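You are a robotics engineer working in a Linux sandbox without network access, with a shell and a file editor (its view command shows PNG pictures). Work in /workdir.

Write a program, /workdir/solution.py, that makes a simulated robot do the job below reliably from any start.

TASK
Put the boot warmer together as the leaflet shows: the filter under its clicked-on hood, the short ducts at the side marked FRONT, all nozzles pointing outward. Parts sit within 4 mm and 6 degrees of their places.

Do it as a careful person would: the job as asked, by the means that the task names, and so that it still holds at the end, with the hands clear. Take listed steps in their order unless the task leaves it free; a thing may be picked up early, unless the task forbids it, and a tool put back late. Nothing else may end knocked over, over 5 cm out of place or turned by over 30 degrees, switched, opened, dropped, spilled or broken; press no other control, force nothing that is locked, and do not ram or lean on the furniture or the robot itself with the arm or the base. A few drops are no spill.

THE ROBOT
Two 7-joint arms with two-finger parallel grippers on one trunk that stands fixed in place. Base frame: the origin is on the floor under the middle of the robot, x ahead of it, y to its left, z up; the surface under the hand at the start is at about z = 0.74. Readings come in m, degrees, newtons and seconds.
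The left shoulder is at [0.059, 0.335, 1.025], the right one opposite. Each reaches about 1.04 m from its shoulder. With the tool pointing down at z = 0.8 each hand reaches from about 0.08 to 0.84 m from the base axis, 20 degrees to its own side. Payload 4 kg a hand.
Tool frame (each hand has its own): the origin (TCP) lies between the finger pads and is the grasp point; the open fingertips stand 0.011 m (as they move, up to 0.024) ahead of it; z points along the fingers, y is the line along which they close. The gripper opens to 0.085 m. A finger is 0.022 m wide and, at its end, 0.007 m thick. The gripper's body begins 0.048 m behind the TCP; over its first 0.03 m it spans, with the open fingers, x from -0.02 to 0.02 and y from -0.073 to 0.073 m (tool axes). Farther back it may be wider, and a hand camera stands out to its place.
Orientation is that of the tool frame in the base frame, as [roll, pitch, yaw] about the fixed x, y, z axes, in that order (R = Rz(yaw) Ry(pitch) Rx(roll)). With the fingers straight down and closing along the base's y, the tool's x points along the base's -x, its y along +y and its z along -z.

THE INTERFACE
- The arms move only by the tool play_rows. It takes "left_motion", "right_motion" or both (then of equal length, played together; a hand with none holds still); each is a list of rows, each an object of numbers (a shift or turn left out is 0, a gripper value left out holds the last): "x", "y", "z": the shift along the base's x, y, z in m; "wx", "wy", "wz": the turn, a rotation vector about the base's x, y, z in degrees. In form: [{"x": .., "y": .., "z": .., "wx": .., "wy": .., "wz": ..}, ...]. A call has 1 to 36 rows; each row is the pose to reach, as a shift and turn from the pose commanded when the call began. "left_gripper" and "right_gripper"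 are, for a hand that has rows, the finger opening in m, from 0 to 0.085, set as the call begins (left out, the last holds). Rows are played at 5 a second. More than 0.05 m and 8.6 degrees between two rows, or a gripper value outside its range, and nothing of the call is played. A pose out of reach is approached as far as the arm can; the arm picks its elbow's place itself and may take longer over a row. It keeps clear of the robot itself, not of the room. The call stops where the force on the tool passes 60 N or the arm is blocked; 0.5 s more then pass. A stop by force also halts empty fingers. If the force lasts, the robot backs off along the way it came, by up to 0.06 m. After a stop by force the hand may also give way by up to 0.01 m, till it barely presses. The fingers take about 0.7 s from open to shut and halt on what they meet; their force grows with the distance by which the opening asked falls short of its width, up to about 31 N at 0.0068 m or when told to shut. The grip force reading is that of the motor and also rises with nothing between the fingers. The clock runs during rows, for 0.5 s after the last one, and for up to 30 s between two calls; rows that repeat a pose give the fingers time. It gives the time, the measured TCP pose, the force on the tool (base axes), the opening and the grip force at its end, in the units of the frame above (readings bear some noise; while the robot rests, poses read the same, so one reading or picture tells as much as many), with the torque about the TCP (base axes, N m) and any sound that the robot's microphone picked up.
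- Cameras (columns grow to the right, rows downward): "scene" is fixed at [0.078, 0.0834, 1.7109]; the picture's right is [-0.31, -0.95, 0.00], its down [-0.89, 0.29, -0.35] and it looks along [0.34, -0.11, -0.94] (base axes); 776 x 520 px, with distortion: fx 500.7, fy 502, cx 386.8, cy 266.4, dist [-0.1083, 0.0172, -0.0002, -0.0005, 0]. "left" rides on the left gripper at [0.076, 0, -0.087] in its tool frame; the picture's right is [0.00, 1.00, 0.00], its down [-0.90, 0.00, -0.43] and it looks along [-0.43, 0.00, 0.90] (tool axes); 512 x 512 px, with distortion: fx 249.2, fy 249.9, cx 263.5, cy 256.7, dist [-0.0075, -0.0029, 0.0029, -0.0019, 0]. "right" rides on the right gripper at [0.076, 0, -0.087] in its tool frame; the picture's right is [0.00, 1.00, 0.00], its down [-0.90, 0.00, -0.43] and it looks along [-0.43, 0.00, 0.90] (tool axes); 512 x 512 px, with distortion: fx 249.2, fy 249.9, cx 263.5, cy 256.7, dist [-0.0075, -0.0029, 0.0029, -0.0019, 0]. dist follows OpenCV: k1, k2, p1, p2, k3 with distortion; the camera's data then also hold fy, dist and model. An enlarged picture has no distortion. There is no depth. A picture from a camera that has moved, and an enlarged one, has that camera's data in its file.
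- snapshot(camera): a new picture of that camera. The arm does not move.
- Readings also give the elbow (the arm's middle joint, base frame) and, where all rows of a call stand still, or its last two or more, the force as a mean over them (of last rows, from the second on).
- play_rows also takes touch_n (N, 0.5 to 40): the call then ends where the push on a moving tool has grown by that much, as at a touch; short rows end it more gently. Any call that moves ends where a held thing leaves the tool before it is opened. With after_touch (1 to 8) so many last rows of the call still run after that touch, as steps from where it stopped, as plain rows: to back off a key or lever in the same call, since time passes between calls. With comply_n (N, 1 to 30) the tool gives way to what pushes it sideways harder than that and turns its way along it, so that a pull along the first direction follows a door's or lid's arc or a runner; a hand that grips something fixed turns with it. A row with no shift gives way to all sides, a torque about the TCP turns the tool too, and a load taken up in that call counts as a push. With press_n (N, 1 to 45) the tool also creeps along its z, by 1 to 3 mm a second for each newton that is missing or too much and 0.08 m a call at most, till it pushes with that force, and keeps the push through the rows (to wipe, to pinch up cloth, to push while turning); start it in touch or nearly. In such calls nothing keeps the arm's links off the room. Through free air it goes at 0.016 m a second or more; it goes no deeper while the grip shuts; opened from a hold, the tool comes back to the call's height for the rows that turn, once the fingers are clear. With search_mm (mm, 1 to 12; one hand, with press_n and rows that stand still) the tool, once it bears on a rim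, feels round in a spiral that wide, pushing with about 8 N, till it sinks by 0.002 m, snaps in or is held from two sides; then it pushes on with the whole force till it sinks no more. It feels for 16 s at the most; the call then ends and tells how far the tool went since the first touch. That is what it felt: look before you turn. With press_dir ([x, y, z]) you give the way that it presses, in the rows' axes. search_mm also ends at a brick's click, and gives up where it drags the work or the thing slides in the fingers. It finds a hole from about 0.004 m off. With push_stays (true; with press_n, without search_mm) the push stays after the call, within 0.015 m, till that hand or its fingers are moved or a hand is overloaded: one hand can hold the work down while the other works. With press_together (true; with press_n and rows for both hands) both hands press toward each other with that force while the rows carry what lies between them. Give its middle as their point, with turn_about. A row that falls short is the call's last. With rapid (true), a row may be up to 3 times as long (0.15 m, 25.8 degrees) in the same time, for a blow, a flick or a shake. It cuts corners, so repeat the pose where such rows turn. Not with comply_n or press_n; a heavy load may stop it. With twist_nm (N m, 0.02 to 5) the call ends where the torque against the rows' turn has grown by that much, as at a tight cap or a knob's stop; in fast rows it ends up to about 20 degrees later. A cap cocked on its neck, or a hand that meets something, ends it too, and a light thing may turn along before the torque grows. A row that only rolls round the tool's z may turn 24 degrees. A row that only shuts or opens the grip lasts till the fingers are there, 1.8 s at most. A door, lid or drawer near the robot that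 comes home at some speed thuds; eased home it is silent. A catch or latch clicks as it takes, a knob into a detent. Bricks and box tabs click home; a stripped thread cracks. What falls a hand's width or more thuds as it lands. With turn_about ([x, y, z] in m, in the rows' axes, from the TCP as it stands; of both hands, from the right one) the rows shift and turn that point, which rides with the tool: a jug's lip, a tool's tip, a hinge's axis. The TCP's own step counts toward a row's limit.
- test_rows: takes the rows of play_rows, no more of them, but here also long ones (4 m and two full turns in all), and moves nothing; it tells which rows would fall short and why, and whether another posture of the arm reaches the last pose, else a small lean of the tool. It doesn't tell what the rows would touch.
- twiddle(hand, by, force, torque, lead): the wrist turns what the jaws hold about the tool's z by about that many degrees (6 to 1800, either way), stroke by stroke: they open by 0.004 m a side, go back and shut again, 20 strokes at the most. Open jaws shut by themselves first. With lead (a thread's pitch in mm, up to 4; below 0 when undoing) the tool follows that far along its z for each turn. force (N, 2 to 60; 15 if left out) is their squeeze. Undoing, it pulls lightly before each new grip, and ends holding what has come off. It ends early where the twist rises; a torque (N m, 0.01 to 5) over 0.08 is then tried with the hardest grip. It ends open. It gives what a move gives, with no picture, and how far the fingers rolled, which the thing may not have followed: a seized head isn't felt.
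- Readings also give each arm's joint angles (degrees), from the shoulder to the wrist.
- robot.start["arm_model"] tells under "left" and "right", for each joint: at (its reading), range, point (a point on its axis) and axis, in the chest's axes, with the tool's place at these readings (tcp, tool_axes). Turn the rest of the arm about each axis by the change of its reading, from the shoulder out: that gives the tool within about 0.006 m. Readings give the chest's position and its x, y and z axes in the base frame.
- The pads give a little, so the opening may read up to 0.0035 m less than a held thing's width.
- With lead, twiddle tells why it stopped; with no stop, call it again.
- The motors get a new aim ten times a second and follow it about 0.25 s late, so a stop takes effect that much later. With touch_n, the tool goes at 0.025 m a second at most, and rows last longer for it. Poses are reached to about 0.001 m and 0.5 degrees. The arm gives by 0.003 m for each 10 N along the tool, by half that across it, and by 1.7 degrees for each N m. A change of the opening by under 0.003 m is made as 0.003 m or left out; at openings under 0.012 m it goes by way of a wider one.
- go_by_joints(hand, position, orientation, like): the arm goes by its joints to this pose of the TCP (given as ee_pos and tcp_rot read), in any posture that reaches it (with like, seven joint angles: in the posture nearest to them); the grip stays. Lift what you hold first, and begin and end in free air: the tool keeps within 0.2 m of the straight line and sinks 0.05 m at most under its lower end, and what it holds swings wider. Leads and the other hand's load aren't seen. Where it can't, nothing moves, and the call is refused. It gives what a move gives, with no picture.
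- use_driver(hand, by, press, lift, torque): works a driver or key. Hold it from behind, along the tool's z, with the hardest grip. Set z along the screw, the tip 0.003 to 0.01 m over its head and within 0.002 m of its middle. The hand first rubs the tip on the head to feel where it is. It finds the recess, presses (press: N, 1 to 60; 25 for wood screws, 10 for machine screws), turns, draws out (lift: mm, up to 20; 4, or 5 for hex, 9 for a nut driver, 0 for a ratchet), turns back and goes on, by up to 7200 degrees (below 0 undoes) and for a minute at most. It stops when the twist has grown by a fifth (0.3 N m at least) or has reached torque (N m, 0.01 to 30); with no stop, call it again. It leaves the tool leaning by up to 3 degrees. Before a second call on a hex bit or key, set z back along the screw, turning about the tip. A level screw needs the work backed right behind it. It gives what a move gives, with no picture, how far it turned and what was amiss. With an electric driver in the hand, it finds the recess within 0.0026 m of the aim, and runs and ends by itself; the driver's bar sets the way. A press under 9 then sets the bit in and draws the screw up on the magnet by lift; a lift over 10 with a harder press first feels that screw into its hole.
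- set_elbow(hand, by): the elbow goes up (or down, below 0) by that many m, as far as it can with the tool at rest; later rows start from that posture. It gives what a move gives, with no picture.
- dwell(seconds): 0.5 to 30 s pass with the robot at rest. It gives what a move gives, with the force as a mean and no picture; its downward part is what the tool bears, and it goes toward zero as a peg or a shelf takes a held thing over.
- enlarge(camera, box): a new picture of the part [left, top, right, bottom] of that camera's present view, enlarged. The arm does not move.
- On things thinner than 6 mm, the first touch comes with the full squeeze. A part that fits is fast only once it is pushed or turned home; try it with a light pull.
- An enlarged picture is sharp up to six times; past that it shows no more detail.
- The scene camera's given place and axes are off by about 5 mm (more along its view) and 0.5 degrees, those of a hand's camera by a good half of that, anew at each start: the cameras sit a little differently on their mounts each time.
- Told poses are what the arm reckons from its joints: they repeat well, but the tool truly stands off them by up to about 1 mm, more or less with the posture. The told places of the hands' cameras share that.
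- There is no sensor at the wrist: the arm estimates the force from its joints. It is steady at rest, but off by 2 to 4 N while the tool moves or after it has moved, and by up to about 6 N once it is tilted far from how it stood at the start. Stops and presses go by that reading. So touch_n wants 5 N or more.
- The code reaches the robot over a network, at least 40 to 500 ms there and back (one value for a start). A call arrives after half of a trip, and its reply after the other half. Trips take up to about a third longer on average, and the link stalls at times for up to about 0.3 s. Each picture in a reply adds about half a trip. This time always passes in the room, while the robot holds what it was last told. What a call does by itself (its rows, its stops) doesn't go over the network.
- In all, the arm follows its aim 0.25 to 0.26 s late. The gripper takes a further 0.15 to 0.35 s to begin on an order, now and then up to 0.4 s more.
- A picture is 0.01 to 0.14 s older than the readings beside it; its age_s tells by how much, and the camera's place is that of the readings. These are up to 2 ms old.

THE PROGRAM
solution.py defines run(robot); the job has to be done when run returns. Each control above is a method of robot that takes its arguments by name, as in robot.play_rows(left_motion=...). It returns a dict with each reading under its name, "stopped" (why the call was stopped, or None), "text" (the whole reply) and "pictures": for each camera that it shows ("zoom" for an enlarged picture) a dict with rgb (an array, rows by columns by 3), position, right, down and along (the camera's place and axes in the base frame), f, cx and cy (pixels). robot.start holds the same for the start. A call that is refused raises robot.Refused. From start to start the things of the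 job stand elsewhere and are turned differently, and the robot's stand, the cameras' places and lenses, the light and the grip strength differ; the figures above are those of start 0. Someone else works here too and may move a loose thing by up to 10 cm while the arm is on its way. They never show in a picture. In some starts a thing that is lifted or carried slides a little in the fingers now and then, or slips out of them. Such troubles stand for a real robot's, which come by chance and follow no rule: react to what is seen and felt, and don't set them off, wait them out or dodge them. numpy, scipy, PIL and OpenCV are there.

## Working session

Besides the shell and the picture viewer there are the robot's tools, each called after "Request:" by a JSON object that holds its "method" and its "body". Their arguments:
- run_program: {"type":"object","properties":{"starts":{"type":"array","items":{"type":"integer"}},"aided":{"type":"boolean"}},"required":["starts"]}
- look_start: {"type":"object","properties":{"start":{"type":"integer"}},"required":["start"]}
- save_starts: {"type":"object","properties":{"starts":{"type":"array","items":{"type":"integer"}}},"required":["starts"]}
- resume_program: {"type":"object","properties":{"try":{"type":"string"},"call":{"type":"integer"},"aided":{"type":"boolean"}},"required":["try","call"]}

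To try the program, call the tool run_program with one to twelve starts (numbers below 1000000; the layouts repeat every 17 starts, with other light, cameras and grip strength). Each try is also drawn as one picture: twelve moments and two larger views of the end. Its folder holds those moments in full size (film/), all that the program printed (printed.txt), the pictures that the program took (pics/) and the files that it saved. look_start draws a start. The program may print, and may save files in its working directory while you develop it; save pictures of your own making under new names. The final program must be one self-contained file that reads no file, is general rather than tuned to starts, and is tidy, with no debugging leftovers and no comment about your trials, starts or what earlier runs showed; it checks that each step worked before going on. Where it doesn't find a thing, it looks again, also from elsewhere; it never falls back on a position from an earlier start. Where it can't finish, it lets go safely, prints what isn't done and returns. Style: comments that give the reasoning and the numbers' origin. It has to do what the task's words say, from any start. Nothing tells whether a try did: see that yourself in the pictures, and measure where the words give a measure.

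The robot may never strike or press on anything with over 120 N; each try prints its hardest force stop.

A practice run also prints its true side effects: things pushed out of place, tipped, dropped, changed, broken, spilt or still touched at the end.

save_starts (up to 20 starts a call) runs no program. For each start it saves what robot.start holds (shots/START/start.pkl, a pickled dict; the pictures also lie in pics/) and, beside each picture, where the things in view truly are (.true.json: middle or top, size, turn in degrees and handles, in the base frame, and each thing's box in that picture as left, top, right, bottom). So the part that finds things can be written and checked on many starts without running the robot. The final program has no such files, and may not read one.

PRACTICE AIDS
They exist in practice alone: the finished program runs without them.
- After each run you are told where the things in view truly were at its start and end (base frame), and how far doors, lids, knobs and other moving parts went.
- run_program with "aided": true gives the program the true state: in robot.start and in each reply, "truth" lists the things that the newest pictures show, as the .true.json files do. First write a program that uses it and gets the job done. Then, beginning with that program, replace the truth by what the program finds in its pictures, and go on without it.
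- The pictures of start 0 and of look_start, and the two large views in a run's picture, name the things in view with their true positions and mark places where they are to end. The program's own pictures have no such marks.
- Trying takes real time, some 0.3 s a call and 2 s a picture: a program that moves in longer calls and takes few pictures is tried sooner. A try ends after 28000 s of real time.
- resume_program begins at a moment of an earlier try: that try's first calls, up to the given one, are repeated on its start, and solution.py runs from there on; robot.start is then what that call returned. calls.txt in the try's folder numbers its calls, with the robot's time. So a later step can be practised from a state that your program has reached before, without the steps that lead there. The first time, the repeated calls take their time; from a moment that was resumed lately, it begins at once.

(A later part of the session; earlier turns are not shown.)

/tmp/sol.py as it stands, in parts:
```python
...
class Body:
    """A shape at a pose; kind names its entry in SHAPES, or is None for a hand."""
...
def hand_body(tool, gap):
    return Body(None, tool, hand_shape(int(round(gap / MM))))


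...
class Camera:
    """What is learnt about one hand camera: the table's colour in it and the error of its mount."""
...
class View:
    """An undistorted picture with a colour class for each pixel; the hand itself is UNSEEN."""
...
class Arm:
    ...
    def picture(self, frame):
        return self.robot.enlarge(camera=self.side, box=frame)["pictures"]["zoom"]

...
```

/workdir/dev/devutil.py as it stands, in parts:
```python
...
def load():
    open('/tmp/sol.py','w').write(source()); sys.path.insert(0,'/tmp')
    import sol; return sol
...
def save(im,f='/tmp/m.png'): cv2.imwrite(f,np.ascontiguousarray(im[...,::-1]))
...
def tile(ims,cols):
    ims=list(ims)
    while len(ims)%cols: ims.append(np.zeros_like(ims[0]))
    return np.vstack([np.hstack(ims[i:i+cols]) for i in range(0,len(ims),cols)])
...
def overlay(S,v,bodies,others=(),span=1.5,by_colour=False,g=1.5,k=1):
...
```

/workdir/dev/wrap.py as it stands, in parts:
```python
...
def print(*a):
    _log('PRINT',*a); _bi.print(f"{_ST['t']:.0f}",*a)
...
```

```bash
cd /workdir/runs && cut -c1-230 010_start2/log.txt
```

```text
[  50.5 c36 p16] PRINT Looking again: the base did not stay in place.
[  52.2 c37 p16]   gap 85.0 85.3
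[ 100.0 c68 p29] CAL [[-2.18, 2.3, -5.14, 0.11, 0.36, -0.49], [-1.37, -0.32, -3.87, -0.23, 0.3, 0.25]]
[ 100.0 c68 p29] SCENE 6 views; base [528.5, 60.1, 767.9] -98.5 seated [] loose [('nozzle', [476.0, -92.0, 784.0], 0, 0.81), ('nozzle', [443.0, 239.0, 784.0], 0, 0.8), ('nozzle', [533.0, 230.0, 784.0], 0, 0.82), ('nozzle', [441.0,
[ 100.0 c68 p29] PLAN place 0 filter direct left w 14.0 tilt 0 0 from [392.0, 115.0, 765.0] lean 0 to [528.0, 60.0, 787.0] lean 0 real 110
[ 123.1 c73 p31]   refit filter [-1.5, 1.1, -0.0] 0.2 0.88 vs truth [-1.9, 0.7, -0.0] yaw 0.2 lean 0.0/0
[ 127.0 c75 p31]   feel_down -0.1 xy [-0.3, 0.5] F [-1.0, 0.4, -0.1]
[ 132.8 c79 p31]   gap 0.0 14.0
[ 139.2 c84 p32]   refit base [-0.1, 1.1, -0.0] 0.1 0.94 vs truth [0.4, 1.2, -0.1] yaw 0.5 lean 0.0/0
[ 143.8 c88 p33]   held [-0.3, -1.1, 0.8] at origin [-0.6, -0.9, 0.8] turn [-0.5, -0.7, -0.4] n 1 0.87 0.87 vs truth [-0.7, 2.3, -1.2] yaw -0.2 lean 0.8/2
[ 150.2 c92 p33]    play {'touch_n': 8} z [528.1, 59.5, 861.4] F [-0.6, -0.6, 0.2] stopped in row 8 (left hand): the force on the tool changed by as much as was asked; the c  
[ 150.2 c92 p33]   feel_down 37.7 xy [0.2, -0.3] F [-0.6, -0.6, 0.2]
[ 151.7 c94 p34]   refit base [-0.2, 0.3, -0.0] 0.0 0.95 vs truth [0.2, 1.4, -0.1] yaw 0.6 lean 0.0/0
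[ 155.9 c98 p35]   held [3.0, -0.4, -3.4] at origin [4.1, -0.4, -3.4] turn [0.1, 2.4, -0.3] n 1 0.82 0.82 vs truth [1.9, 1.9, 1.9] yaw 0.5 lean 2.4/1
[ 160.8 c101 p35]    play {'touch_n': 8} z [526.7, 59.3, 861.9] F [-0.9, 0.4, -0.6] stopped in row 7 (left hand): the force on the tool changed by as much as was asked; the c  
[ 160.8 c101 p35]   feel_down 41.6 xy [0.4, -0.7] F [-0.9, 0.4, -0.6]
[ 178.1 c102 p35]    play {'press_n': 10, 'press_dir': [0, 0, -1], 'search_mm': 3} z [525.3, 60.7, 858.1] F [3.2, 1.1, 7.4]   ['the left tool went since the first touch: [-0.0006, 0.0015, -0.0037]']
[ 179.6 c104 p36]   refit base [0.2, 0.3, -0.0] 0.0 0.96 vs truth [0.4, 1.7, -0.1] yaw 0.6 lean 0.0/0
[ 183.8 c108 p37]   held [-4.8, 0.6, 3.1] at origin [-7.8, 0.8, 3.0] turn [-0.6, -6.9, 0.1] n 1 0.87 0.87 vs truth [-0.9, 1.7, -1.0] yaw 0.4 lean 6.6/6
[ 191.3 c111 p37]    play {'touch_n': 8} z [525.8, 60.4, 827.1] F [0.3, -1.2, 1.2] stopped in row 18 (left hand): the force on the tool changed by as much as was asked; the   
[ 191.3 c111 p37]   feel_down 3.7 xy [-0.6, -0.1] F [0.3, -1.2, 1.2]
[ 192.6 c112 p37]   gap 26.0 26.0
[ 194.6 c114 p38]   seated? filter 0.94 ([-0.0, 0.0, -0.0], 'vs truth [-0.6, 1.7, -0.1] yaw 0.5 lean 0.0/0')
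[ 194.6 c114 p38] PLAN place 1 hood direct left w 25.0 tilt 0 0 from [379.0, 5.0, 750.0] lean 0 to [528.0, 62.0, 806.0] lean 0 real 213
[ 202.8 c120 p40]   refit hood [-1.0, 7.8, -0.0] 0.1 0.8 vs truth [-0.7, 7.4, 0.5] yaw 0.6 lean 0.0/0
[ 202.8 c120 p40]   way up [0.8, 0.61]
[ 206.8 c122 p40]   feel_down -0.9 xy [0.8, -0.1] F [0.9, -0.3, 0.7]
[ 212.1 c126 p40]   gap 0.0 24.8
[ 218.9 c131 p41]   refit base [-0.2, -0.2, -0.0] 0.0 0.96 vs truth [0.1, 1.6, -0.2] yaw 0.6 lean 0.0/0
[ 222.1 c134 p42]   held [0.1, -1.3, -0.1] at origin [0.1, -1.3, -0.1] turn [-0.1, 0.2, -0.3] n 1 0.84 0.84 vs truth [-6.6, 2.8, 0.6] yaw -0.1 lean 0.4/1
[ 227.1 c137 p42]    play {'touch_n': 8} z [528.1, 59.7, 850.6] F [-1.2, -0.6, 0.8] stopped in row 7 (left hand): the force on the tool changed by as much as was asked; the c  
[ 227.1 c137 p42]   feel_down 21.3 xy [0.2, -0.5] F [-1.2, -0.6, 0.8]
[ 228.5 c139 p43]   refit base [0.0, -0.2, -0.0] 0.1 0.94 vs truth [0.1, 1.3, -0.2] yaw 0.6 lean 0.0/0
[ 232.7 c143 p44]   held [0.0, -0.4, -0.3] at origin [0.0, -0.3, -0.3] turn [-0.1, -0.1, -0.1] n 1 0.81 0.81 vs truth [-6.5, 3.3, 0.5] yaw -0.2 lean 0.2/0
[ 239.1 c147 p44]    play {'touch_n': 8} z [528.3, 59.2, 850.5] F [-2.1, 0.2, 0.6] stopped in row 8 (left hand): the force on the tool changed by as much as was asked; the c  
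[ 239.1 c147 p44]   feel_down 21.5 xy [0.5, -0.4] F [-2.1, 0.2, 0.6]
[ 256.4 c148 p44]    play {'press_n': 10, 'press_dir': [0, 0, -1], 'search_mm': 3} z [526.8, 60.5, 850.0] F [-1.8, -2.4, 10.0]   ['the left tool went since the first touch: [-0.0016, 0.001, -0.0004]']
[ 257.9 c150 p45]   refit base [0.2, 0.3, -0.0] 0.0 0.94 vs truth [0.3, 1.6, -0.2] yaw 0.6 lean 0.0/0
[ 259.5 c152 p46]   held [0.5, 0.0, -0.7] at origin [0.5, 0.0, -0.7] turn [0.1, -0.2, -0.2] n 1 0.83 0.83 vs truth [-5.6, 2.5, 1.2] yaw 0.7 lean 0.5/2
[ 265.9 c156 p46]    play {'touch_n': 8} z [527.4, 60.1, 850.3] F [-1.4, 0.3, 0.1] stopped in row 7 (left hand): the force on the tool changed by as much as was asked; the c  
[ 265.9 c156 p46]   feel_down 22.0 xy [0.1, 0.0] F [-1.4, 0.3, 0.1]
[ 283.1 c157 p46]    play {'press_n': 10, 'press_dir': [0, 0, -1], 'search_mm': 3} z [530.8, 60.7, 849.5] F [-2.9, 1.2, 8.7]   ['the left tool went since the first touch: [0.0032, 0.0009, -0.0006]']
[ 284.6 c159 p47]   refit base [-0.1, 0.2, -0.0] 0.0 0.84 vs truth [0.3, 1.8, -0.2] yaw 0.6 lean 0.0/0
[ 288.8 c163 p48]   held [0.5, -0.1, -1.0] at origin [0.4, -0.1, -1.0] turn [0.0, -0.4, -0.2] n 1 0.82 0.82 vs truth [-5.2, 2.5, 2.3] yaw 0.9 lean 0.6/2
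[ 295.1 c167 p48]    play {'touch_n': 8} z [526.6, 59.5, 849.8] F [-0.9, -0.9, -0.7] stopped in row 7 (left hand): the force on the tool changed by as much as was asked; the c  
[ 295.1 c167 p48]   feel_down 22.5 xy [-0.1, -0.9] F [-0.9, -0.9, -0.7]
[ 303.4 c168 p48]    play {'press_n': 10, 'press_dir': [0, 0, -1], 'search_mm': 3} z [519.7, 58.4, 836.1] F [-0.5, 0.7, 0.6] stopped in row 4 (left hand): it sank and bears again, or is held from two sides; the comm  ['the left to
[ 304.8 c170 p49]   refit base [0.0, -0.4, -0.0] 0.0 0.93 vs truth [0.3, 1.4, -0.2] yaw 0.6 lean 0.0/0
[ 304.8 c170 p49] PRINT Looking again: the hood does not go in.
[ 309.4 c171 p49]    play {'touch_n': 8} z [520.3, 58.0, 850.5] F [-1.8, -1.3, 0.1] stopped in row 16 (left hand): the force on the tool changed by as much as was asked; the   
[ 309.4 c171 p49]   feel_down 83.1 xy [-0.2, -0.1] F [-1.8, -1.3, 0.1]
[ 310.9 c172 p49]   gap 36.8 36.9
[ 314.7 c174 p49]   gap 85.0 85.3
[ 359.9 c197 p55]   seated? filter 0.77 ([-0.4, -0.6, -0.0], 'vs truth [0.1, -0.6, -0.1] yaw 0.8 lean 0.0/0')
[ 359.9 c197 p55]   seated? filter 0.77 ([-0.4, -0.6, -0.0], 'vs truth [0.1, -0.6, -0.1] yaw 0.8 lean 0.0/0')
[ 359.9 c197 p55] SCENE 6 views; base [528.5, 60.0, 767.9] -98.5 seated [0] loose [('nozzle', [476.0, -92.0, 784.0], 0, 0.83), ('nozzle', [443.0, 239.0, 784.0], 0, 0.8), ('nozzle', [441.0, -228.0, 784.0], 0, 0.83), ('nozzle', [533
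[ 359.9 c197 p55] PLAN place 1 hood DETOUR left w 71.0 tilt -49 40 from [531.0, 79.0, 807.0] lean 89 to [348.0, -104.0, 750.0] lean 0 real 427
[ 399.7 c204 p56]   stray 431
[ 401.5 c206 p57]   refit hood [2.3, 0.3, -0.7] 3.1 0.93 vs truth [2.4, 0.7, -1.3] yaw 37.6 lean 91.9/90
[ 401.5 c206 p57]   way up [0.93, 0.91]
[ 406.2 c208 p57]   feel_down -0.7 xy [-0.9, 0.2] F [-3.8, -0.2, -1.3]
[ 411.9 c212 p57]   gap 0.0 70.8
[ 428.1 c222 p59]   held [0.2, -1.6, 0.1] at origin [-0.2, -1.6, 0.5] turn [0.0, -2.9, -0.2] n 1 0.86 0.86 vs truth [-0.0, -1.6, 1.1] yaw 0.1 lean 2.9/2
[ 433.3 c225 p59]    play {'touch_n': 8} z [350.0, -95.0, 763.4] F [-2.7, 0.9, 0.3] stopped in row 7 (left hand): the force on the tool changed by as much as was asked; the c  
[ 433.3 c225 p59]   feel_down 5.6 xy [0.4, -0.5] F [-2.7, 0.9, 0.3]
[ 434.5 c226 p59]   gap 82.8 82.8
[ 436.4 c228 p60]   refit hood [0.7, 1.9, 0.0] 0.0 0.91 vs truth [0.7, -0.1, 0.5] yaw 0.0 lean 0.0/0
[ 436.4 c228 p60] PLAN place 1 hood direct left w 25.0 tilt 0 0 from [349.0, -102.0, 751.0] lean 0 to [528.0, 60.0, 806.0] lean 0 real 483
[ 445.0 c234 p62]   refit hood [-0.4, 1.3, -0.0] 0.1 0.84 vs truth [0.3, 1.2, 0.5] yaw 0.1 lean 0.0/0
[ 445.0 c234 p62]   way up [0.84, 0.6]
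[ 449.0 c236 p62]   feel_down -0.2 xy [0.2, 0.2] F [0.4, -1.1, -0.2]
[ 451.8 c238 p62]   gap 0.0 25.2
[ 458.2 c243 p63]   refit base [0.8, 1.3, -0.0] 0.1 0.91 vs truth [1.3, 1.3, -0.1] yaw 0.6 lean 0.0/0
[ 460.1 c245 p64]   held [-0.6, -1.6, 0.6] at origin [-0.7, -1.6, 0.6] turn [-0.1, -0.8, -0.2] n 1 0.91 0.91 vs truth [-0.1, 1.7, -1.0] yaw -0.0 lean 0.9/0
[ 467.1 c249 p64]    play {'touch_n': 8} z [528.6, 59.7, 830.9] F [-1.3, -0.7, -0.2] stopped in row 11 (left hand): the force on the tool changed by as much as was asked; the   
[ 467.1 c249 p64]   feel_down 5.8 xy [-0.7, 0.0] F [-1.3, -0.7, -0.2]
[ 468.5 c250 p64]    play {'press_n': 12, 'press_dir': [0, 0, -1]} z [529.0, 59.8, 830.6] F [-5.9, 0.9, 12.7]   
[ 470.0 c251 p64]    play {'press_n': 20, 'press_dir': [0, 0, -1]} z [528.4, 60.3, 829.6] F [-8.8, 3.3, 19.9]  HEARD snap 
[ 472.1 c252 p64]   gap 36.8 36.9
[ 474.0 c254 p65]   seated? hood 0.92 ([-0.3, -0.0, -0.0], 'vs truth [0.0, 1.3, -0.6] yaw -0.2 lean 0.0/0')
[ 474.0 c254 p65] PLAN place 2 long duct direct right w 32.6 tilt 20 20 from [628.0, -99.0, 800.0] lean 0 to [561.0, -8.0, 840.0] lean 0 real 519
[ 494.5 c262 p67]   refit long duct [-0.3, 0.4, 0.0] 0.2 0.93 vs truth [-0.1, 0.0, 0.5] yaw 0.5 lean 0.0/0
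[ 494.5 c262 p67]   way up [0.93, 0.75]
[ 500.9 c264 p67]   feel_down 0.1 xy [-0.3, -0.1] F [0.0, 1.6, 3.9]
[ 506.5 c268 p67]   gap 0.0 32.8
[ 512.2 c273 p68]   refit base [-0.8, -1.7, -0.0] 0.2 0.95 vs truth [-0.6, -0.3, -0.1] yaw 0.4 lean 0.0/0
[ 516.8 c277 p69]   held [-0.5, 0.1, -0.7] at origin [1.5, -0.1, -1.4] turn [0.2, 2.0, -0.1] n 1 0.85 0.85 vs truth [0.1, 0.4, 0.2] yaw -0.5 lean 2.0/0
[ 523.2 c281 p69]    play {'touch_n': 8} z [558.5, -9.9, 904.7] F [-3.7, 0.7, 3.8] stopped in row 8 (right hand): the force on the tool changed by as much as was asked; the   
[ 523.2 c281 p69]   feel_down 20.8 xy [1.0, -0.2] F [-3.7, 0.7, 3.8]
[ 524.7 c283 p70]   refit base [-0.1, 0.2, -0.0] 0.0 0.9 vs truth [-0.7, -0.1, -0.1] yaw 0.4 lean 0.0/0
[ 526.3 c285 p71]   held [-0.5, 0.3, 0.2] at origin [-0.6, 0.3, 0.3] turn [0.0, -0.1, 0.0] n 1 0.86 0.86 vs truth [0.8, 0.3, 0.5] yaw 0.3 lean 0.1/1
[ 533.3 c289 p71]    play {'touch_n': 8} z [556.9, -9.5, 889.9] F [-0.4, 3.0, 3.0] stopped in row 11 (right hand): the force on the tool changed by as much as was asked; the  
[ 533.3 c289 p71]   feel_down 5.9 xy [0.0, 0.1] F [-0.4, 3.0, 3.0]
[ 534.6 c290 p71]   gap 44.4 44.4
[ 536.5 c292 p72]   seated? long duct 0.93 ([0.8, 0.2, 0.0], 'vs truth [0.1, 0.6, 0.5] yaw -0.4 lean 0.0/0')
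[ 536.5 c292 p72] PLAN place 3 long duct direct left w 32.6 tilt 0 0 from [617.0, 210.0, 801.0] lean 0 to [579.0, 117.0, 840.0] lean 0 real 570
[ 553.0 c300 p74]   refit long duct [0.9, 1.7, 0.0] 0.4 0.91 vs truth [1.1, 1.9, 0.5] yaw 0.3 lean 0.1/0
[ 553.0 c300 p74]   way up [0.91, 0.8]
[ 557.6 c302 p74]   feel_down -0.2 xy [0.4, 0.2] F [-0.4, 0.3, 0.5]
[ 560.7 c304 p74]   gap 0.0 32.8
[ 565.8 c309 p75]   refit base [1.8, 0.8, -0.0] 0.2 0.93 vs truth [1.1, 0.7, -0.1] yaw 0.5 lean 0.0/0
[ 567.6 c311 p76]   held [0.4, -0.8, 1.5] at origin [4.1, -0.3, 1.4] turn [-0.5, 3.5, 0.3] n 1 0.8 0.8 vs truth [1.2, 1.9, -1.5] yaw -0.5 lean 3.3/1
[ 571.5 c313 p76]    play {'touch_n': 8} z [585.3, 116.1, 919.6] F [-1.3, 2.2, 0.1] stopped in row 8 (left hand): the force on the tool changed by as much as was asked; the c  
[ 571.5 c313 p76]   feel_down 18.3 xy [0.8, 0.0] F [-1.3, 2.2, 0.1]
[ 573.0 c315 p77]   refit base [-0.2, 0.1, -0.0] 0.0 0.91 vs truth [0.9, 0.8, -0.1] yaw 0.6 lean 0.0/0
[ 577.2 c319 p78]   held [-0.6, -0.2, -2.8] at origin [-2.7, 0.5, -2.7] turn [-0.6, -1.9, -0.1] n 1 0.83 0.83 vs truth [0.6, 1.5, 1.1] yaw -0.4 lean 2.4/4
[ 584.5 c323 p78]    play {'touch_n': 8} z [583.3, 116.1, 905.6] F [-1.4, -1.5, 0.1] stopped in row 11 (left hand): the force on the tool changed by as much as was asked; the   
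[ 584.5 c323 p78]   feel_down 7.0 xy [0.8, 0.5] F [-1.4, -1.5, 0.1]
[ 585.7 c324 p78]   gap 44.8 44.4
[ 587.8 c326 p79]   seated? long duct 0.94 ([-0.2, 0.4, 0.0], 'vs truth [0.7, 1.4, 0.4] yaw 0.4 lean 0.1/0')
[ 587.8 c326 p79] PLAN place 4 short duct direct right w 32.6 tilt 0 0 from [536.0, -157.0, 773.0] lean 0 to [479.0, 4.0, 813.0] lean 0 real 612
[ 603.5 c334 p81]   refit short duct [-0.1, 0.0, 0.0] 0.8 0.91 vs truth [0.4, -0.5, 0.0] yaw 0.1 lean 0.0/0
[ 603.5 c334 p81]   way up [0.91, 0.74]
[ 608.6 c336 p81]   feel_down -0.6 xy [-0.4, -0.2] F [-0.1, 1.1, 3.6]
[ 613.7 c340 p81]   gap 0.0 32.4
[ 619.8 c345 p82]   refit base [-1.1, -1.4, 0.0] 0.2 0.9 vs truth [-0.2, -0.7, -0.1] yaw 0.4 lean 0.0/0
[ 624.1 c349 p83]   held [-0.4, 0.6, 0.5] at origin [-0.4, 0.7, 0.5] turn [-0.1, 0.0, 0.1] n 1 0.93 0.93 vs truth [-0.1, -0.9, -0.2] yaw -0.5 lean 0.4/0
[ 629.0 c351 p83]    play {'touch_n': 8} z [478.1, 3.0, 844.6] F [-1.9, 0.6, 1.8] stopped in row 11 (right hand): the force on the tool changed by as much as was asked; the  
[ 629.0 c351 p83]   feel_down 5.1 xy [-0.1, 0.1] F [-1.9, 0.6, 1.8]
[ 630.3 c352 p83]   gap 44.4 44.8
[ 632.3 c354 p84]   seated? short duct 0.94 ([-0.1, 0.1, 0.0], 'vs truth [-0.5, -0.5, -0.0] yaw -0.6 lean 0.0/0')
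[ 632.3 c354 p84] PLAN place 5 short duct direct left w 32.6 tilt 0 0 from [599.0, 310.0, 773.0] lean 0 to [497.0, 129.0, 813.0] lean 0 real 649
[ 649.4 c362 p86]   refit short duct [-0.5, 1.4, 0.0] 0.8 0.93 vs truth [-0.5, 1.8, 0.0] yaw -0.2 lean 0.0/0
[ 649.4 c362 p86]   way up [0.93, 0.7]
[ 655.1 c364 p86]   feel_down -0.3 xy [-0.5, -0.5] F [-0.1, -0.6, -1.0]
[ 660.4 c368 p86]   gap 0.0 32.8
[ 666.2 c373 p87]   refit base [-0.5, 2.2, 0.0] 0.4 0.95 vs truth [-0.7, 1.5, -0.1] yaw 0.8 lean 0.0/0
[ 670.6 c377 p88]   held [0.5, -1.6, -0.3] at origin [0.3, -1.9, -0.3] turn [0.4, -0.2, -0.4] n 1 0.9 0.9 vs truth [-0.3, 2.5, -0.1] yaw 0.2 lean 0.7/1
[ 677.6 c381 p88]    play {'touch_n': 8} z [495.1, 129.5, 835.2] F [-0.2, 1.0, 0.9] stopped in row 11 (left hand): the force on the tool changed by as much as was asked; the   
[ 677.6 c381 p88]   feel_down 5.5 xy [-0.0, -0.1] F [-0.2, 1.0, 0.9]
[ 678.9 c382 p88]   gap 44.4 44.4
[ 680.8 c384 p89]   seated? short duct 0.91 ([-0.2, -0.2, 0.0], 'vs truth [-1.3, 1.7, -0.1] yaw 0.5 lean 0.1/0')
[ 680.8 c384 p89] PLAN place 6 nozzle direct right w 32.6 tilt 0 0 from [476.0, -92.0, 784.0] lean 0 to [572.0, -9.0, 929.0] lean 0 real 686
[ 698.2 c392 p91]   refit nozzle [-0.2, -0.3, -0.0] 0.3 0.92 vs truth [0.8, -0.4, -0.2] yaw -0.2 lean 0.0/0
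[ 704.5 c394 p91]   feel_down -1.0 xy [0.6, -0.9] F [-0.2, 2.0, 2.7]
[ 710.2 c398 p91]   gap 0.0 32.4
[ 720.9 c404 p92]   refit base [0.2, -1.8, -0.0] 0.4 0.96 vs truth [-0.5, -0.3, -0.1] yaw 0.4 lean 0.0/0
[ 725.1 c408 p93]   held [0.6, 0.2, 6.8] at origin [-1.1, 0.1, 7.2] turn [0.0, -2.2, 0.1] n 1 0.81 0.81 vs truth [0.1, 0.3, -7.3] yaw 0.1 lean 1.9/1
[ 732.0 c412 p93]    play {'touch_n': 8} z [562.7, -9.6, 966.3] F [-2.4, 1.0, 3.8] stopped in row 11 (right hand): the force on the tool changed by as much as was asked; the  
[ 732.0 c412 p93]   feel_down 13.1 xy [0.1, 0.4] F [-2.4, 1.0, 3.8]
[ 733.5 c413 p93]    play {'press_n': 15, 'press_dir': [0, 0, -1]} z [562.9, -9.8, 966.1] F [-2.9, 0.0, 14.7]   
[ 735.0 c415 p94]   refit base [-0.3, -0.1, -0.0] 0.0 0.97 vs truth [-0.8, -0.3, -0.1] yaw 0.4 lean 0.0/0
[ 736.7 c417 p95]   held [0.4, 0.0, 1.5] at origin [-2.3, 0.0, 2.0] turn [0.0, -3.5, 0.0] n 1 0.84 0.84 vs truth [-0.5, 0.3, -8.9] yaw -0.6 lean 3.4/3
[ 743.9 c421 p95]    play {'touch_n': 8} z [565.2, -10.1, 964.8] F [-1.3, 2.2, 2.9] stopped in row 12 (right hand): the force on the tool changed by as much as was asked; the  
[ 743.9 c421 p95]   feel_down 9.6 xy [0.3, 0.4] F [-1.3, 2.2, 2.9]
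[ 745.4 c422 p95]    play {'press_n': 15, 'press_dir': [0, 0, -1]} z [565.4, -10.2, 964.6] F [-2.0, -1.1, 14.5]   
[ 746.8 c424 p96]   refit base [0.3, -0.0, -0.0] 0.0 0.97 vs truth [-0.5, -0.3, -0.1] yaw 0.3 lean 0.0/0
[ 751.0 c428 p97]   held [-0.5, 0.1, 2.5] at origin [-1.3, 0.3, 2.6] turn [-0.2, -1.1, 0.0] n 1 0.88 0.88 vs truth [-1.6, 0.8, -10.5] yaw 0.1 lean 1.3/6
[ 755.7 c430 p97]    play {'touch_n': 8} z [566.5, -10.5, 964.4] F [-1.8, 1.6, 3.3] stopped in row 11 (right hand): the force on the tool changed by as much as was asked; the  
[ 755.7 c430 p97]   feel_down 6.5 xy [0.8, 0.2] F [-1.8, 1.6, 3.3]
[ 757.0 c431 p97]    play {'right_gripper': 0.044399999999999995} z [566.6, -11.3, 964.5] F [-0.9, 2.0, 3.0]  HEARD thud 
[ 757.0 c431 p97]   gap 44.4 44.4
[ 758.9 c433 p98]   seated? nozzle 0.28 False
[ 758.9 c433 p98] PRINT Looking again: the nozzle does not sit in its place.
[ 760.4 c434 p98]   gap 56.4 56.4
[ 763.2 c436 p98]   gap 85.0 85.3
[ 781.3 c447 p101]   gap 85.0 85.3
[ 805.1 c460 p104]   seated? hood 0.87 ([-0.3, 0.2, -0.0], 'vs truth [-0.4, -0.3, -0.6] yaw -0.3 lean 0.0/0')
[ 805.1 c460 p104]   seated? long duct 0.75 ([-0.4, 0.4, -0.0], 'vs truth [0.6, 0.5, 0.5] yaw 1.3 lean 0.0/0')
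[ 805.1 c460 p104]   seated? long duct 0.76 ([0.1, 0.4, 0.0], 'vs truth [-0.0, -0.0, 0.5] yaw 1.9 lean 0.0/0')
[ 805.1 c460 p104]   seated? short duct 0.75 ([-0.2, 0.4, 0.0], 'vs truth [-0.3, -0.2, -0.0] yaw -0.3 lean 0.0/0')
[ 805.1 c460 p104]   seated? short duct 0.7 ([-0.1, 0.3, -0.0], 'vs truth [-0.3, 0.3, -0.0] yaw 0.7 lean 0.0/0')
[ 805.1 c460 p104]   seated? hood 0.87 ([-0.3, 0.2, -0.0], 'vs truth [-0.4, -0.3, -0.6] yaw -0.3 lean 0.0/0')
[ 805.1 c460 p104]   seated? long duct 0.75 ([-0.4, 0.4, -0.0], 'vs truth [0.6, 0.5, 0.5] yaw 1.3 lean 0.0/0')
[ 805.1 c460 p104]   seated? long duct 0.76 ([0.1, 0.4, 0.0], 'vs truth [-0.0, -0.0, 0.5] yaw 1.9 lean 0.0/0')
[ 805.1 c460 p104]   seated? short duct 0.75 ([-0.2, 0.4, 0.0], 'vs truth [-0.3, -0.2, -0.0] yaw -0.3 lean 0.0/0')
[ 805.1 c460 p104]   seated? short duct 0.7 ([-0.1, 0.3, -0.0], 'vs truth [-0.3, 0.3, -0.0] yaw 0.7 lean 0.0/0')
[ 805.1 c460 p104] SCENE 6 views; base [528.9, 59.5, 768.0] -98.5 seated [0, 1, 2, 3, 4, 5] loose [('nozzle', [443.0, 239.0, 784.0], 0, 0.81), ('nozzle', [533.0, 230.0, 784.0], 0, 0.78), ('nozzle', [441.0, -228.0, 784.0], 0, 0.8),
[ 805.1 c460 p104] PLAN place 6 nozzle direct right w 32.6 tilt 0 0 from [441.0, -228.0, 784.0] lean 0 to [572.0, -12.0, 929.0] lean 0 real 800
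[ 826.0 c469 p106]   refit nozzle [-0.2, -0.3, -0.0] 0.9 0.84 vs truth [-0.5, -0.7, -0.3] yaw 0.5 lean 0.0/0
[ 833.1 c472 p106]   feel_down -0.1 xy [-0.1, -0.8] F [-0.3, 1.0, 0.7]
[ 838.2 c476 p106]   gap 0.0 32.4
[ 845.2 c481 p107]   refit base [-0.3, 0.5, -0.0] 0.4 0.84 vs truth [-0.4, -0.0, -0.0] yaw 0.2 lean 0.0/0
[ 846.9 c483 p108]   held [-1.1, 0.7, 2.4] at origin [-1.4, 0.3, 2.3] turn [0.5, -0.4, 0.1] n 1 0.87 0.87 vs truth [-1.6, -0.3, -2.8] yaw 0.0 lean 0.4/1
[ 851.3 c485 p108]   feel_down 3.2 xy [-0.6, 0.4] F [-2.4, 1.6, 6.5]
[ 853.1 c486 p108]   gap 44.4 44.4
[ 855.0 c488 p109]   seated? nozzle 0.97 ([0.6, -0.2, -0.1], 'vs truth [-1.0, -0.6, -0.3] yaw 0.2 lean 0.0/0')
[ 855.0 c488 p109] PLAN place 7 nozzle direct left w 32.6 tilt 0 0 from [443.0, 239.0, 784.0] lean 0 to [591.0, 115.0, 929.0] lean 0 real 847
[ 870.7 c496 p111]   refit nozzle [0.2, -1.6, -0.0] 1.4 0.79 vs truth [0.4, -0.8, -0.2] yaw 0.2 lean 0.0/0
[ 877.8 c499 p111]   feel_down 0.4 xy [0.4, -0.0] F [-2.2, 1.4, -1.1]
[ 881.2 c501 p111]   gap 0.0 32.4
[ 892.3 c507 p112]   refit base [-0.1, 0.7, -0.0] 0.4 0.88 vs truth [-0.4, 0.7, -0.0] yaw 0.6 lean 0.0/0
[ 896.5 c511 p113]   held [-1.1, -1.8, 2.6] at origin [-0.9, -1.6, 2.7] turn [-0.2, 0.2, -0.2] n 1 0.86 0.86 vs truth [-3.1, 2.8, -3.4] yaw -0.3 lean 0.1/0
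[ 901.2 c513 p113]   feel_down 2.7 xy [-0.8, -0.3] F [-2.5, 1.4, 5.5]
[ 902.9 c514 p113]   gap 44.4 44.4
[ 904.8 c516 p114]   seated? nozzle 0.92 ([0.0, 0.4, -0.0], 'vs truth [-1.4, 2.7, -0.3] yaw -0.3 lean 0.0/0')
[ 904.8 c516 p114] PLAN place 8 nozzle direct left w 32.6 tilt 0 0 from [533.0, 230.0, 784.0] lean 0 to [467.0, 5.0, 874.0] lean 0 real 895
[ 910.4 c521 p116]   refit nozzle [-1.0, 1.7, -0.0] 1.4 0.86 vs truth [-0.3, 1.6, -0.2] yaw -0.4 lean 0.0/0
[ 916.0 c523 p116]   feel_down -1.1 xy [0.5, 0.2] F [-0.3, 0.2, -0.5]
[ 921.3 c527 p116]   gap 0.0 32.8
[ 926.3 c530 p116] PRINT Looking again: the left hand did not get through: out of reach.
[ 936.9 c534 p116]    play {'touch_n': 8} z [360.6, 65.2, 815.9] F [-1.1, 0.2, 1.0] stopped in row 19 (left hand): the force on the tool changed by as much as was asked; the   
[ 936.9 c534 p116]   feel_down 9.8 xy [0.3, 0.3] F [-1.1, 0.2, 1.0]
[ 938.1 c535 p116]   gap 44.8 44.4
[ 942.0 c537 p116]   gap 85.0 85.3
[ 960.8 c548 p119]   gap 85.0 85.3
[ 985.0 c561 p122]   seated? hood 0.85 ([-0.1, -0.0, -0.0], 'vs truth [-0.3, -0.3, -0.5] yaw -0.2 lean 0.0/0')
[ 985.0 c561 p122]   seated? long duct 0.8 ([0.0, -0.0, -0.0], 'vs truth [0.0, 0.2, 0.5] yaw 1.3 lean 0.0/0')
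[ 985.0 c561 p122]   seated? long duct 0.85 ([0.2, -0.4, 0.0], 'vs truth [0.1, -0.5, 0.5] yaw 1.3 lean 0.0/0')
[ 985.0 c561 p122]   seated? short duct 0.76 ([-0.3, 0.1, 0.0], 'vs truth [-0.3, -0.2, -0.0] yaw -0.3 lean 0.0/0')
[ 985.0 c561 p122]   seated? short duct 0.74 ([-0.0, -0.0, 0.0], 'vs truth [-0.3, 0.2, -0.0] yaw 0.9 lean 0.0/0')
[ 985.0 c561 p122]   seated? nozzle 0.72 ([-0.0, 0.3, -0.0], 'vs truth [-1.0, -0.1, -0.2] yaw 0.3 lean 0.0/0')
[ 985.0 c561 p122]   seated? nozzle 0.84 ([0.1, -0.6, -0.0], 'vs truth [-1.1, 0.6, -0.2] yaw 0.5 lean 0.0/0')
[ 985.0 c561 p122]   seated? hood 0.84 ([-0.1, -0.0, -0.0], 'vs truth [-0.3, -0.3, -0.5] yaw -0.2 lean 0.0/0')
[ 985.0 c561 p122]   seated? long duct 0.8 ([0.0, -0.0, -0.0], 'vs truth [0.0, 0.2, 0.5] yaw 1.3 lean 0.0/0')
[ 985.0 c561 p122]   seated? long duct 0.86 ([0.2, -0.4, 0.0], 'vs truth [0.1, -0.5, 0.5] yaw 1.3 lean 0.0/0')
[ 985.0 c561 p122]   seated? short duct 0.76 ([-0.3, 0.1, 0.0], 'vs truth [-0.3, -0.2, -0.0] yaw -0.3 lean 0.0/0')
[ 985.0 c561 p122]   seated? short duct 0.74 ([-0.0, -0.0, 0.0], 'vs truth [-0.3, 0.2, -0.0] yaw 0.9 lean 0.0/0')
[ 985.0 c561 p122]   seated? nozzle 0.73 ([-0.0, 0.3, -0.0], 'vs truth [-1.0, -0.1, -0.2] yaw 0.3 lean 0.0/0')
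[ 985.0 c561 p122]   seated? nozzle 0.84 ([0.1, -0.6, -0.0], 'vs truth [-1.1, 0.6, -0.2] yaw 0.5 lean 0.0/0')
[ 985.0 c561 p122] SCENE 6 views; base [528.9, 59.8, 768.0] -98.5 seated [0, 1, 2, 3, 4, 5, 6, 7] loose [('nozzle', [361.0, 75.0, 784.0], 0, 0.81), ('nozzle', [637.0, -48.0, 756.0], 89, 0.83)]
[ 985.0 c561 p122] PLAN place 8 nozzle direct left w 32.6 tilt 0 0 from [361.0, 75.0, 784.0] lean 0 to [467.0, 4.0, 874.0] lean 0 real 967
[1008.4 c570 p124]   refit nozzle [1.9, 0.6, -0.0] 0.4 0.91 vs truth [2.0, -0.4, -0.2] yaw 0.9 lean 0.0/0
[1014.1 c572 p124]   feel_down -0.1 xy [-0.1, -0.2] F [-0.9, 0.3, -0.5]
[1020.0 c576 p124]   gap 0.0 32.4
[1027.3 c581 p125]   refit base [1.2, 1.4, -0.0] 0.4 0.8 vs truth [1.1, 1.1, -0.0] yaw 1.0 lean 0.0/0
[1031.5 c585 p126]   held [-0.8, -1.6, 6.8] at origin [-3.9, -1.9, 7.5] turn [0.3, -4.0, -0.5] n 1 0.83 0.83 vs truth [0.2, 1.3, -7.3] yaw -0.1 lean 3.9/0
[1036.0 c587 p126]    play {'touch_n': 8} z [476.5, 3.2, 920.2] F [-0.9, 1.1, 1.1] stopped in row 11 (left hand): the force on the tool changed by as much as was asked; the   
[1036.0 c587 p126]   feel_down 11.6 xy [0.0, 0.4] F [-0.9, 1.1, 1.1]
[1037.5 c588 p126]    play {'press_n': 15, 'press_dir': [0, 0, -1]} z [478.3, 2.4, 919.7] F [-2.3, 3.1, 13.6]   
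[1039.0 c590 p127]   refit base [-0.2, -0.5, -0.0] 0.5 0.74 vs truth [0.9, 0.7, -0.0] yaw 0.5 lean 0.0/0
[1043.2 c594 p128]   held [-0.5, 0.5, -3.0] at origin [1.5, 0.6, -3.3] turn [-0.1, 2.5, -0.1] n 1 0.84 0.84 vs truth [0.2, 1.0, -4.4] yaw -0.0 lean 2.2/4
[1048.7 c597 p128]    play {'touch_n': 8} z [478.5, 2.0, 920.8] F [-2.6, 0.5, 0.1] stopped in row 9 (left hand): the force on the tool changed by as much as was asked; the c  
[1048.7 c597 p128]   feel_down 15.6 xy [-0.1, -0.5] F [-2.6, 0.5, 0.1]
[1050.1 c598 p128]    play {'press_n': 15, 'press_dir': [0, 0, -1]} z [479.2, 2.2, 921.0] F [-5.5, 2.0, 15.4]   
[1051.6 c600 p129]   refit base [0.1, 0.5, -0.0] 0.4 0.83 vs truth [1.0, 1.2, -0.0] yaw 0.8 lean 0.0/0
[1053.2 c602 p130]   held [-0.2, -0.3, -2.7] at origin [1.6, -0.2, -3.1] turn [-0.1, 2.5, -0.0] n 1 0.92 0.92 vs truth [-0.6, 1.6, -2.6] yaw -0.2 lean 2.2/1
[1057.7 c604 p130]   feel_down 3.6 xy [-0.3, -0.2] F [-3.5, 1.2, 5.3]
[1059.4 c605 p130]   gap 44.4 44.4
[1061.5 c607 p131]   seated? nozzle 0.95 False
[1061.5 c607 p131] PRINT Looking again: the nozzle does not sit in its place.
[1063.1 c608 p131]   gap 56.4 56.4
[1065.8 c610 p131]   gap 85.0 85.3
[1108.5 c633 p137]   seated? hood 0.85 ([-0.3, 0.3, -0.0], 'vs truth [0.3, -0.2, -0.5] yaw -0.2 lean 0.0/0')
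[1108.5 c633 p137]   seated? long duct 0.76 ([0.1, 0.3, -0.0], 'vs truth [0.8, 0.4, 0.5] yaw 1.4 lean 0.0/0')
[1108.5 c633 p137]   seated? long duct 0.85 ([0.1, 0.0, -0.0], 'vs truth [0.6, -0.3, 0.5] yaw 0.5 lean 0.0/0')
[1108.5 c633 p137]   seated? short duct 0.73 ([-0.3, 0.5, -0.0], 'vs truth [0.1, 0.5, -0.0] yaw -0.1 lean 0.0/0')
[1108.5 c633 p137]   seated? nozzle 0.72 ([-0.5, 0.6, -0.0], 'vs truth [-0.8, 0.0, -0.2] yaw 0.6 lean 0.0/0')
[1108.5 c633 p137]   seated? nozzle 0.84 ([0.1, -0.2, -0.0], 'vs truth [-0.4, 0.8, -0.2] yaw 0.2 lean 0.0/0')
[1108.5 c633 p137]   seated? nozzle 0.84 ([-0.6, -0.1, -0.0], 'vs truth [0.9, -0.0, -0.2] yaw 0.1 lean 0.0/0')
[1108.5 c633 p137]   seated? hood 0.86 ([-0.3, 0.2, -0.0], 'vs truth [0.2, -0.2, -0.5] yaw -0.2 lean 0.0/0')
[1108.5 c633 p137]   seated? long duct 0.78 ([0.2, 0.3, -0.0], 'vs truth [0.8, 0.4, 0.5] yaw 1.3 lean 0.0/0')
[1108.5 c633 p137]   seated? long duct 0.83 ([0.1, 0.0, -0.0], 'vs truth [0.6, -0.3, 0.5] yaw 0.4 lean 0.0/0')
[1108.5 c633 p137]   seated? short duct 0.7 ([-0.3, 0.0, -0.0], 'vs truth [0.3, 0.4, -0.0] yaw 0.1 lean 0.0/0')
[1108.5 c633 p137]   seated? short duct 0.73 ([-0.3, 0.5, -0.0], 'vs truth [0.1, 0.5, -0.0] yaw -0.1 lean 0.0/0')
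[1108.5 c633 p137]   seated? nozzle 0.73 ([-0.5, 0.6, -0.0], 'vs truth [-0.8, 0.0, -0.2] yaw 0.6 lean 0.0/0')
[1108.5 c633 p137]   seated? nozzle 0.84 ([0.1, -0.2, -0.0], 'vs truth [-0.4, 0.8, -0.2] yaw 0.2 lean 0.0/0')
[1108.5 c633 p137]   seated? nozzle 0.84 ([-0.6, -0.1, -0.0], 'vs truth [0.9, -0.0, -0.2] yaw 0.1 lean 0.0/0')
[1108.5 c633 p137] SCENE 6 views; base [529.5, 59.6, 768.0] -98.5 seated [0, 1, 2, 3, 4, 5, 6, 7, 8] loose [('nozzle', [638.0, -48.0, 755.0], 88, 0.81)]
[1108.5 c633 p137] PRINT Looking again: found no way to take hold of a nozzle.
[1127.1 c634 p137]   gap 85.0 85.3
[1157.7 c649 p141] REFUSED play_rows row 1 steps farther than a row can; nothing moved
[1157.7 c650 p141] PRINT Looking again: a move was refused: row 1 steps farther than a row can; nothing moved.
[1158.7 c651 p141]   gap 85.0 85.3
[1161.2 c653 p141] REFUSED play_rows row 1 steps farther than a row can; nothing moved
[1161.2 c654 p141] PRINT Looking again: a move was refused: row 1 steps farther than a row can; nothing moved.
[1162.5 c655 p141]   gap 85.0 85.3
[1164.9 c657 p141] REFUSED play_rows row 1 steps farther than a row can; nothing moved
[1164.9 c658 p141] PRINT Looking again: a move was refused: row 1 steps farther than a row can; nothing moved.
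[1165.9 c659 p141]   gap 85.0 85.3
[1173.2 c663 p141] PRINT Not done: nozzle
[1173.2 c663 p141] END real 1145
```

View /workdir/runs/010_start2/film.png

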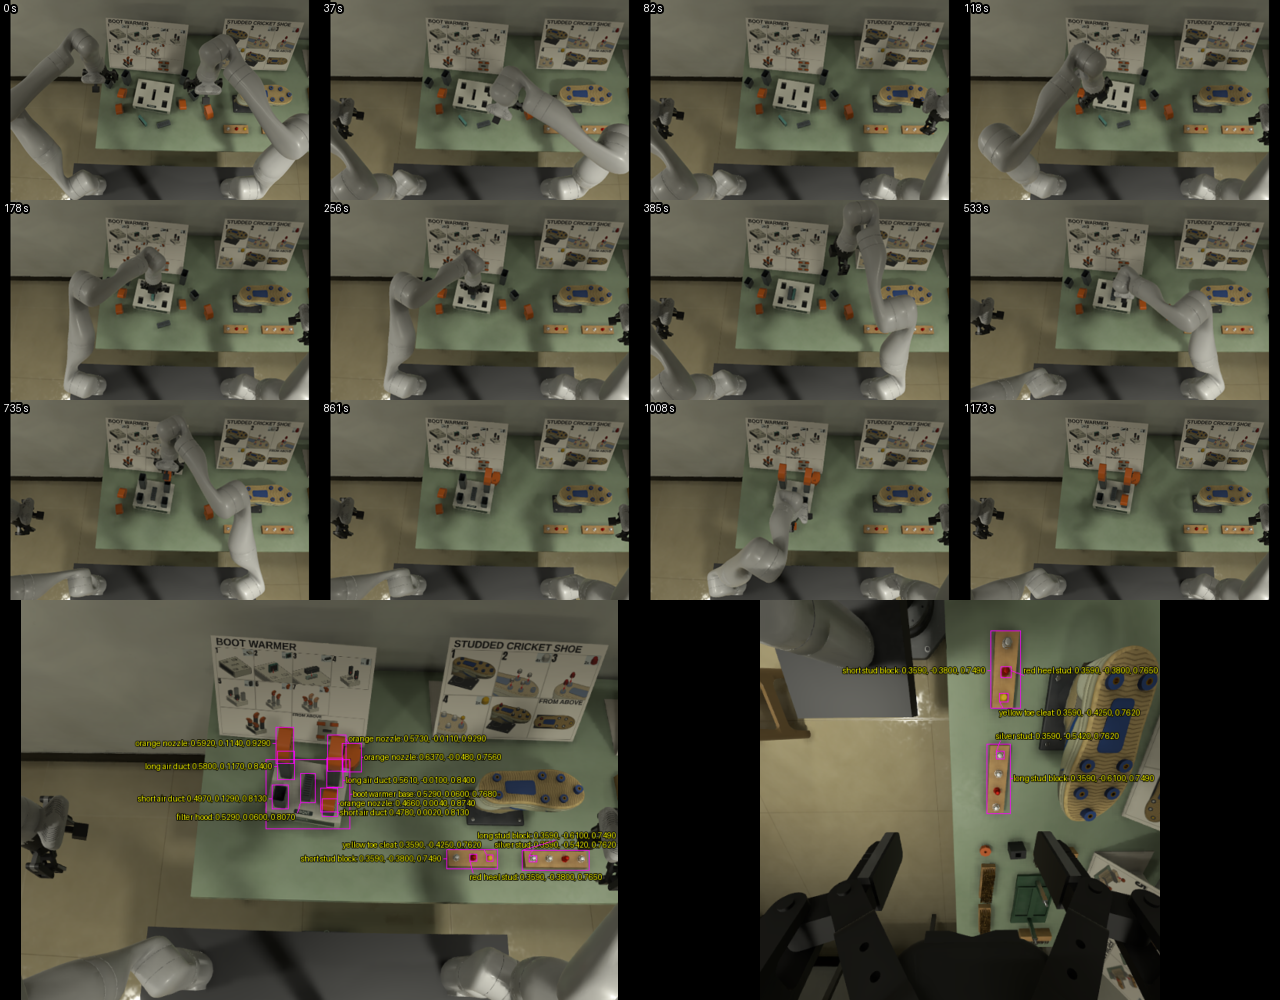

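```bash
cd /workdir/dev && cat devutil.py && ls ../runs/010_start2/pics | head -8 && python3 - <<'E'
import pickle
d=pickle.load(open('../runs/010_start2/rec.pkl','rb'))
print(d['rec'][409][0], d['rec'][409][2].keys())
r=[x for x in d['rec'] if x[0]=='enlarge'][92]
print(r[1]); print(r[2]['pictures']); print(r[2]['truth'][:3])
print(d['views'][93].keys())
E
```

```text
import pickle,glob,numpy as np,cv2,sys,importlib,types,os
from scipy.spatial.transform import Rotation
def source():
    return '\n\n'.join(open(f).read().rstrip('\n')+'\n' for f in sorted(glob.glob('/workdir/dev/src/*.py')))
def load():
    open('/tmp/sol.py','w').write(source()); sys.path.insert(0,'/tmp')
    import sol; return sol
KIND={'boot warmer base':'base','long air duct':'long duct','short air duct':'short duct','orange nozzle':'nozzle','charcoal filter':'filter','filter hood':'hood'}
def truth_bodies(S,truth):
    out=[]
    for t in truth:
        if t['name'] in KIND:
            k=KIND[t['name']]; R=S.turn(S.Z,t['yaw']); c=np.array(t['centre'])
            b=S.Body(k,S.pose_of(c-R@S.SHAPES[k].centre,R)); b.tilt=t['tilt']; b.true_centre=c; out.append(b)
    return out
def survey_data(n):
    d=pickle.load(open(glob.glob(f'/workdir/runs/00[89]_start{n}/survey.pkl')[0],'rb'))
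    T={}
    for e in d:
        for t in e['truth'] or []: T[(t['name'],tuple(t['centre']))]=t
    return d,list(T.values())
STARTS=[102,103,105,106,107,108,109,110,111,113,116,117]
def save(im,f='/tmp/m.png'): cv2.imwrite(f,np.ascontiguousarray(im[...,::-1]))
def bright(im,g=1.5): return (255*(im/255.)**(1/g)).astype(np.uint8)
def tile(ims,cols):
    ims=list(ims)
    while len(ims)%cols: ims.append(np.zeros_like(ims[0]))
    return np.vstack([np.hstack(ims[i:i+cols]) for i in range(0,len(ims),cols)])
def tool_of(S,r,h): return S.pose_of(r[h+'_ee_pos'],Rotation.from_euler('xyz',r[h+'_tcp_rot'],degrees=True).as_matrix())
def views_of(S,n):
    d,T=survey_data(n); cams={}
    for h in('left','right'):
        cams[h]=S.Camera(pickle.load(open(f'/workdir/shots/{n%17}/start.pkl','rb'))['pictures'][h] if 0 else [e for e in d if e['cam']==h][0]['pic'])
    V={'survey':[],'cal':[]}
    for e in d:
        if e['cam']!='scene':
            h=e['cam']; v=S.View(e['pic'],cams[h],S.hand_body(tool_of(S,e['r'],h),e['r'][h+'_finger_gap'])); v.hand=h; V[e['tag']].append(v)
    return V['survey'],V['cal'],cams,truth_bodies(S,T)
PAL=np.array([(120,100,60),(0,110,0),(255,255,255),(90,90,255),(0,255,255),(255,128,0),(0,0,0)],np.uint8)
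def overlay(S,v,bodies,others=(),span=1.5,by_colour=False,g=1.5,k=1):
    im=bright(v.rgb,g)
    if k>1: im=cv2.resize(im,None,fx=k,fy=k,interpolation=cv2.INTER_CUBIC)
    for b in bodies:
        p,r,m=v.match(b,[o for o in list(bodies)+list(others) if o is not b],span*1e-3,by_colour)
        if not len(p): continue
        uv,_=v.project(p); n=S.unit(r@v.pose[:3,:2])
        for a,c in zip(uv,uv+n*m[:,None]):
            a=(a+.5)*k-.5; c=(c+.5)*k-.5
            cv2.line(im,tuple((a*16).astype(int)),tuple((c*16).astype(int)),(255,255,0),1,cv2.LINE_AA,4)
            cv2.circle(im,tuple((a*16).astype(int)),12,(255,0,0),-1,cv2.LINE_AA,4)
    return im
000_left.json
000_left.png
000_right.json
000_right.png
000_scene.json
000_scene.png
001_zoom.json
001_zoom.png
play_rows dict_keys(['stopped', 'text', 't', 'left_ee_pos', 'left_tcp_rot', 'left_contact_force', 'left_mean force', 'left_ft_torque', 'left_finger_gap', 'left_finger_force', 'left_joint angles', 'left_elbow', 'right_ee_pos', 'right_tcp_rot', 'right_contact_force', 'right_mean force', 'right_ft_torque', 'right_finger_gap', 'right_finger_force', 'right_joint angles', 'right_elbow', "right joints allow a turn about the tool's z of", 'chest position', 'chest axes', 'truth'])
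{'camera': 'right', 'box': [139, 201, 384, 446]}
{'zoom': {'position': array([4.862e-01, 1.000e-03, 1.065e+00]), 'right': array([ 1.531e-01,  9.882e-01, -4.000e-04]), 'down': array([ 0.894 , -0.1383,  0.4262]), 'along': array([ 0.4211, -0.0656, -0.9046]), 'f': 518.3, 'cx': 259.1, 'cy': 117.3, 'age_s': 0.055}}
[{'name': 'boot warmer base', 'centre': [0.529, 0.06, 0.768], 'size': [0.2, 0.156, 0.056], 'yaw': -99.0, 'tilt': 0, 'foot_top_z': [0.74, 0.796]}, {'name': 'long air duct', 'centre': [0.58, 0.117, 0.84], 'size': [0.033, 0.045, 0.121], 'yaw': -99.0, 'tilt': 0, 'foot_top_z': [0.78, 0.901]}, {'name': 'orange nozzle', 'centre': [0.532, 0.23, 0.784], 'size': [0.033, 0.068, 0.088], 'yaw': -99.0, 'tilt': 0, 'foot_top_z': [0.74, 0.828]}]
dict_keys(['side', 'tool', 'gap', 'error', 'table', 'held', 'bodies', 'seated', 'call'])
```

```bash
cd /workdir/dev && cat >> devutil.py <<'E'
class Run:
    """A recorded try: view(k) rebuilds the k-th enlarged picture."""
    def __init__(s,S,name):
        s.S=S; s.dir=f'/workdir/runs/{name}'; d=pickle.load(open(s.dir+'/rec.pkl','rb')); s.rec=d['rec']; s.info=d['views']; s.start=d['start']
        s.files=sorted(glob.glob(s.dir+'/pics/*_zoom.png'),key=lambda f:int(os.path.basename(f).split('_')[0])); s.pics=[r for r in s.rec if r[0]=='enlarge' and r[2]]
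    def view(s,k):
        S=s.S; i=s.info[k]; p=dict(s.pics[k-1][2]['pictures']['zoom']); p['rgb']=cv2.imread(s.files[k-1])[...,::-1].copy()
        c=S.Camera.__new__(S.Camera); c.table=i['table']; c.error=i['error'].copy()
        v=S.View(p,c,S.hand_body(i['tool'],i['gap'])); v.tool=i['tool']; v.side=i['side']; v.gap=i['gap']
        v.truth=s.pics[k-1][2].get('truth') or []; v.bodies=[S.Body(*b) for b in i['bodies'] or []]
        v.held=i['held'] and S.Body(i['held'][0],i['tool']@i['held'][1])
        return v
E
cat > t8.py <<'E'
from devutil import *
S=load(); R=Run(S,'010_start2')
ims=[]
for k in (33,42,69,76,93,108):
    v=R.view(k); ims.append(overlay(S,v,[v.held],v.bodies,span=2.5,g=1.8))
save(tile(ims,3))
E
python3 t8.py
```

```text
/workdir/dev/devutil.py:49: RuntimeWarning: invalid value encountered in cast
  cv2.line(im,tuple((a*16).astype(int)),tuple((c*16).astype(int)),(255,255,0),1,cv2.LINE_AA,4)
Traceback (most recent call last):
  File "/workdir/dev/t8.py", line 5, in <module>
    v=R.view(k); ims.append(overlay(S,v,[v.held],v.bodies,span=2.5,g=1.8))
                            ~~~~~~~^^^^^^^^^^^^^^^^^^^^^^^^^^^^^^^^^^^^^^
  File "/workdir/dev/devutil.py", line 49, in overlay
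    cv2.line(im,tuple((a*16).astype(int)),tuple((c*16).astype(int)),(255,255,0),1,cv2.LINE_AA,4)
    ~~~~~~~~^^^^^^^^^^^^^^^^^^^^^^^^^^^^^^^^^^^^^^^^^^^^^^^^^^^^^^^^^^^^^^^^^^^^^^^^^^^^^^^^^^^^
cv2.error: OpenCV(4.12.0) :-1: error: (-5:Bad argument) in function 'line'
> Overload resolution failed:
>  - Can't parse 'pt2'. Sequence item with index 0 has a wrong type
>  - Can't parse 'pt2'. Sequence item with index 0 has a wrong type
```

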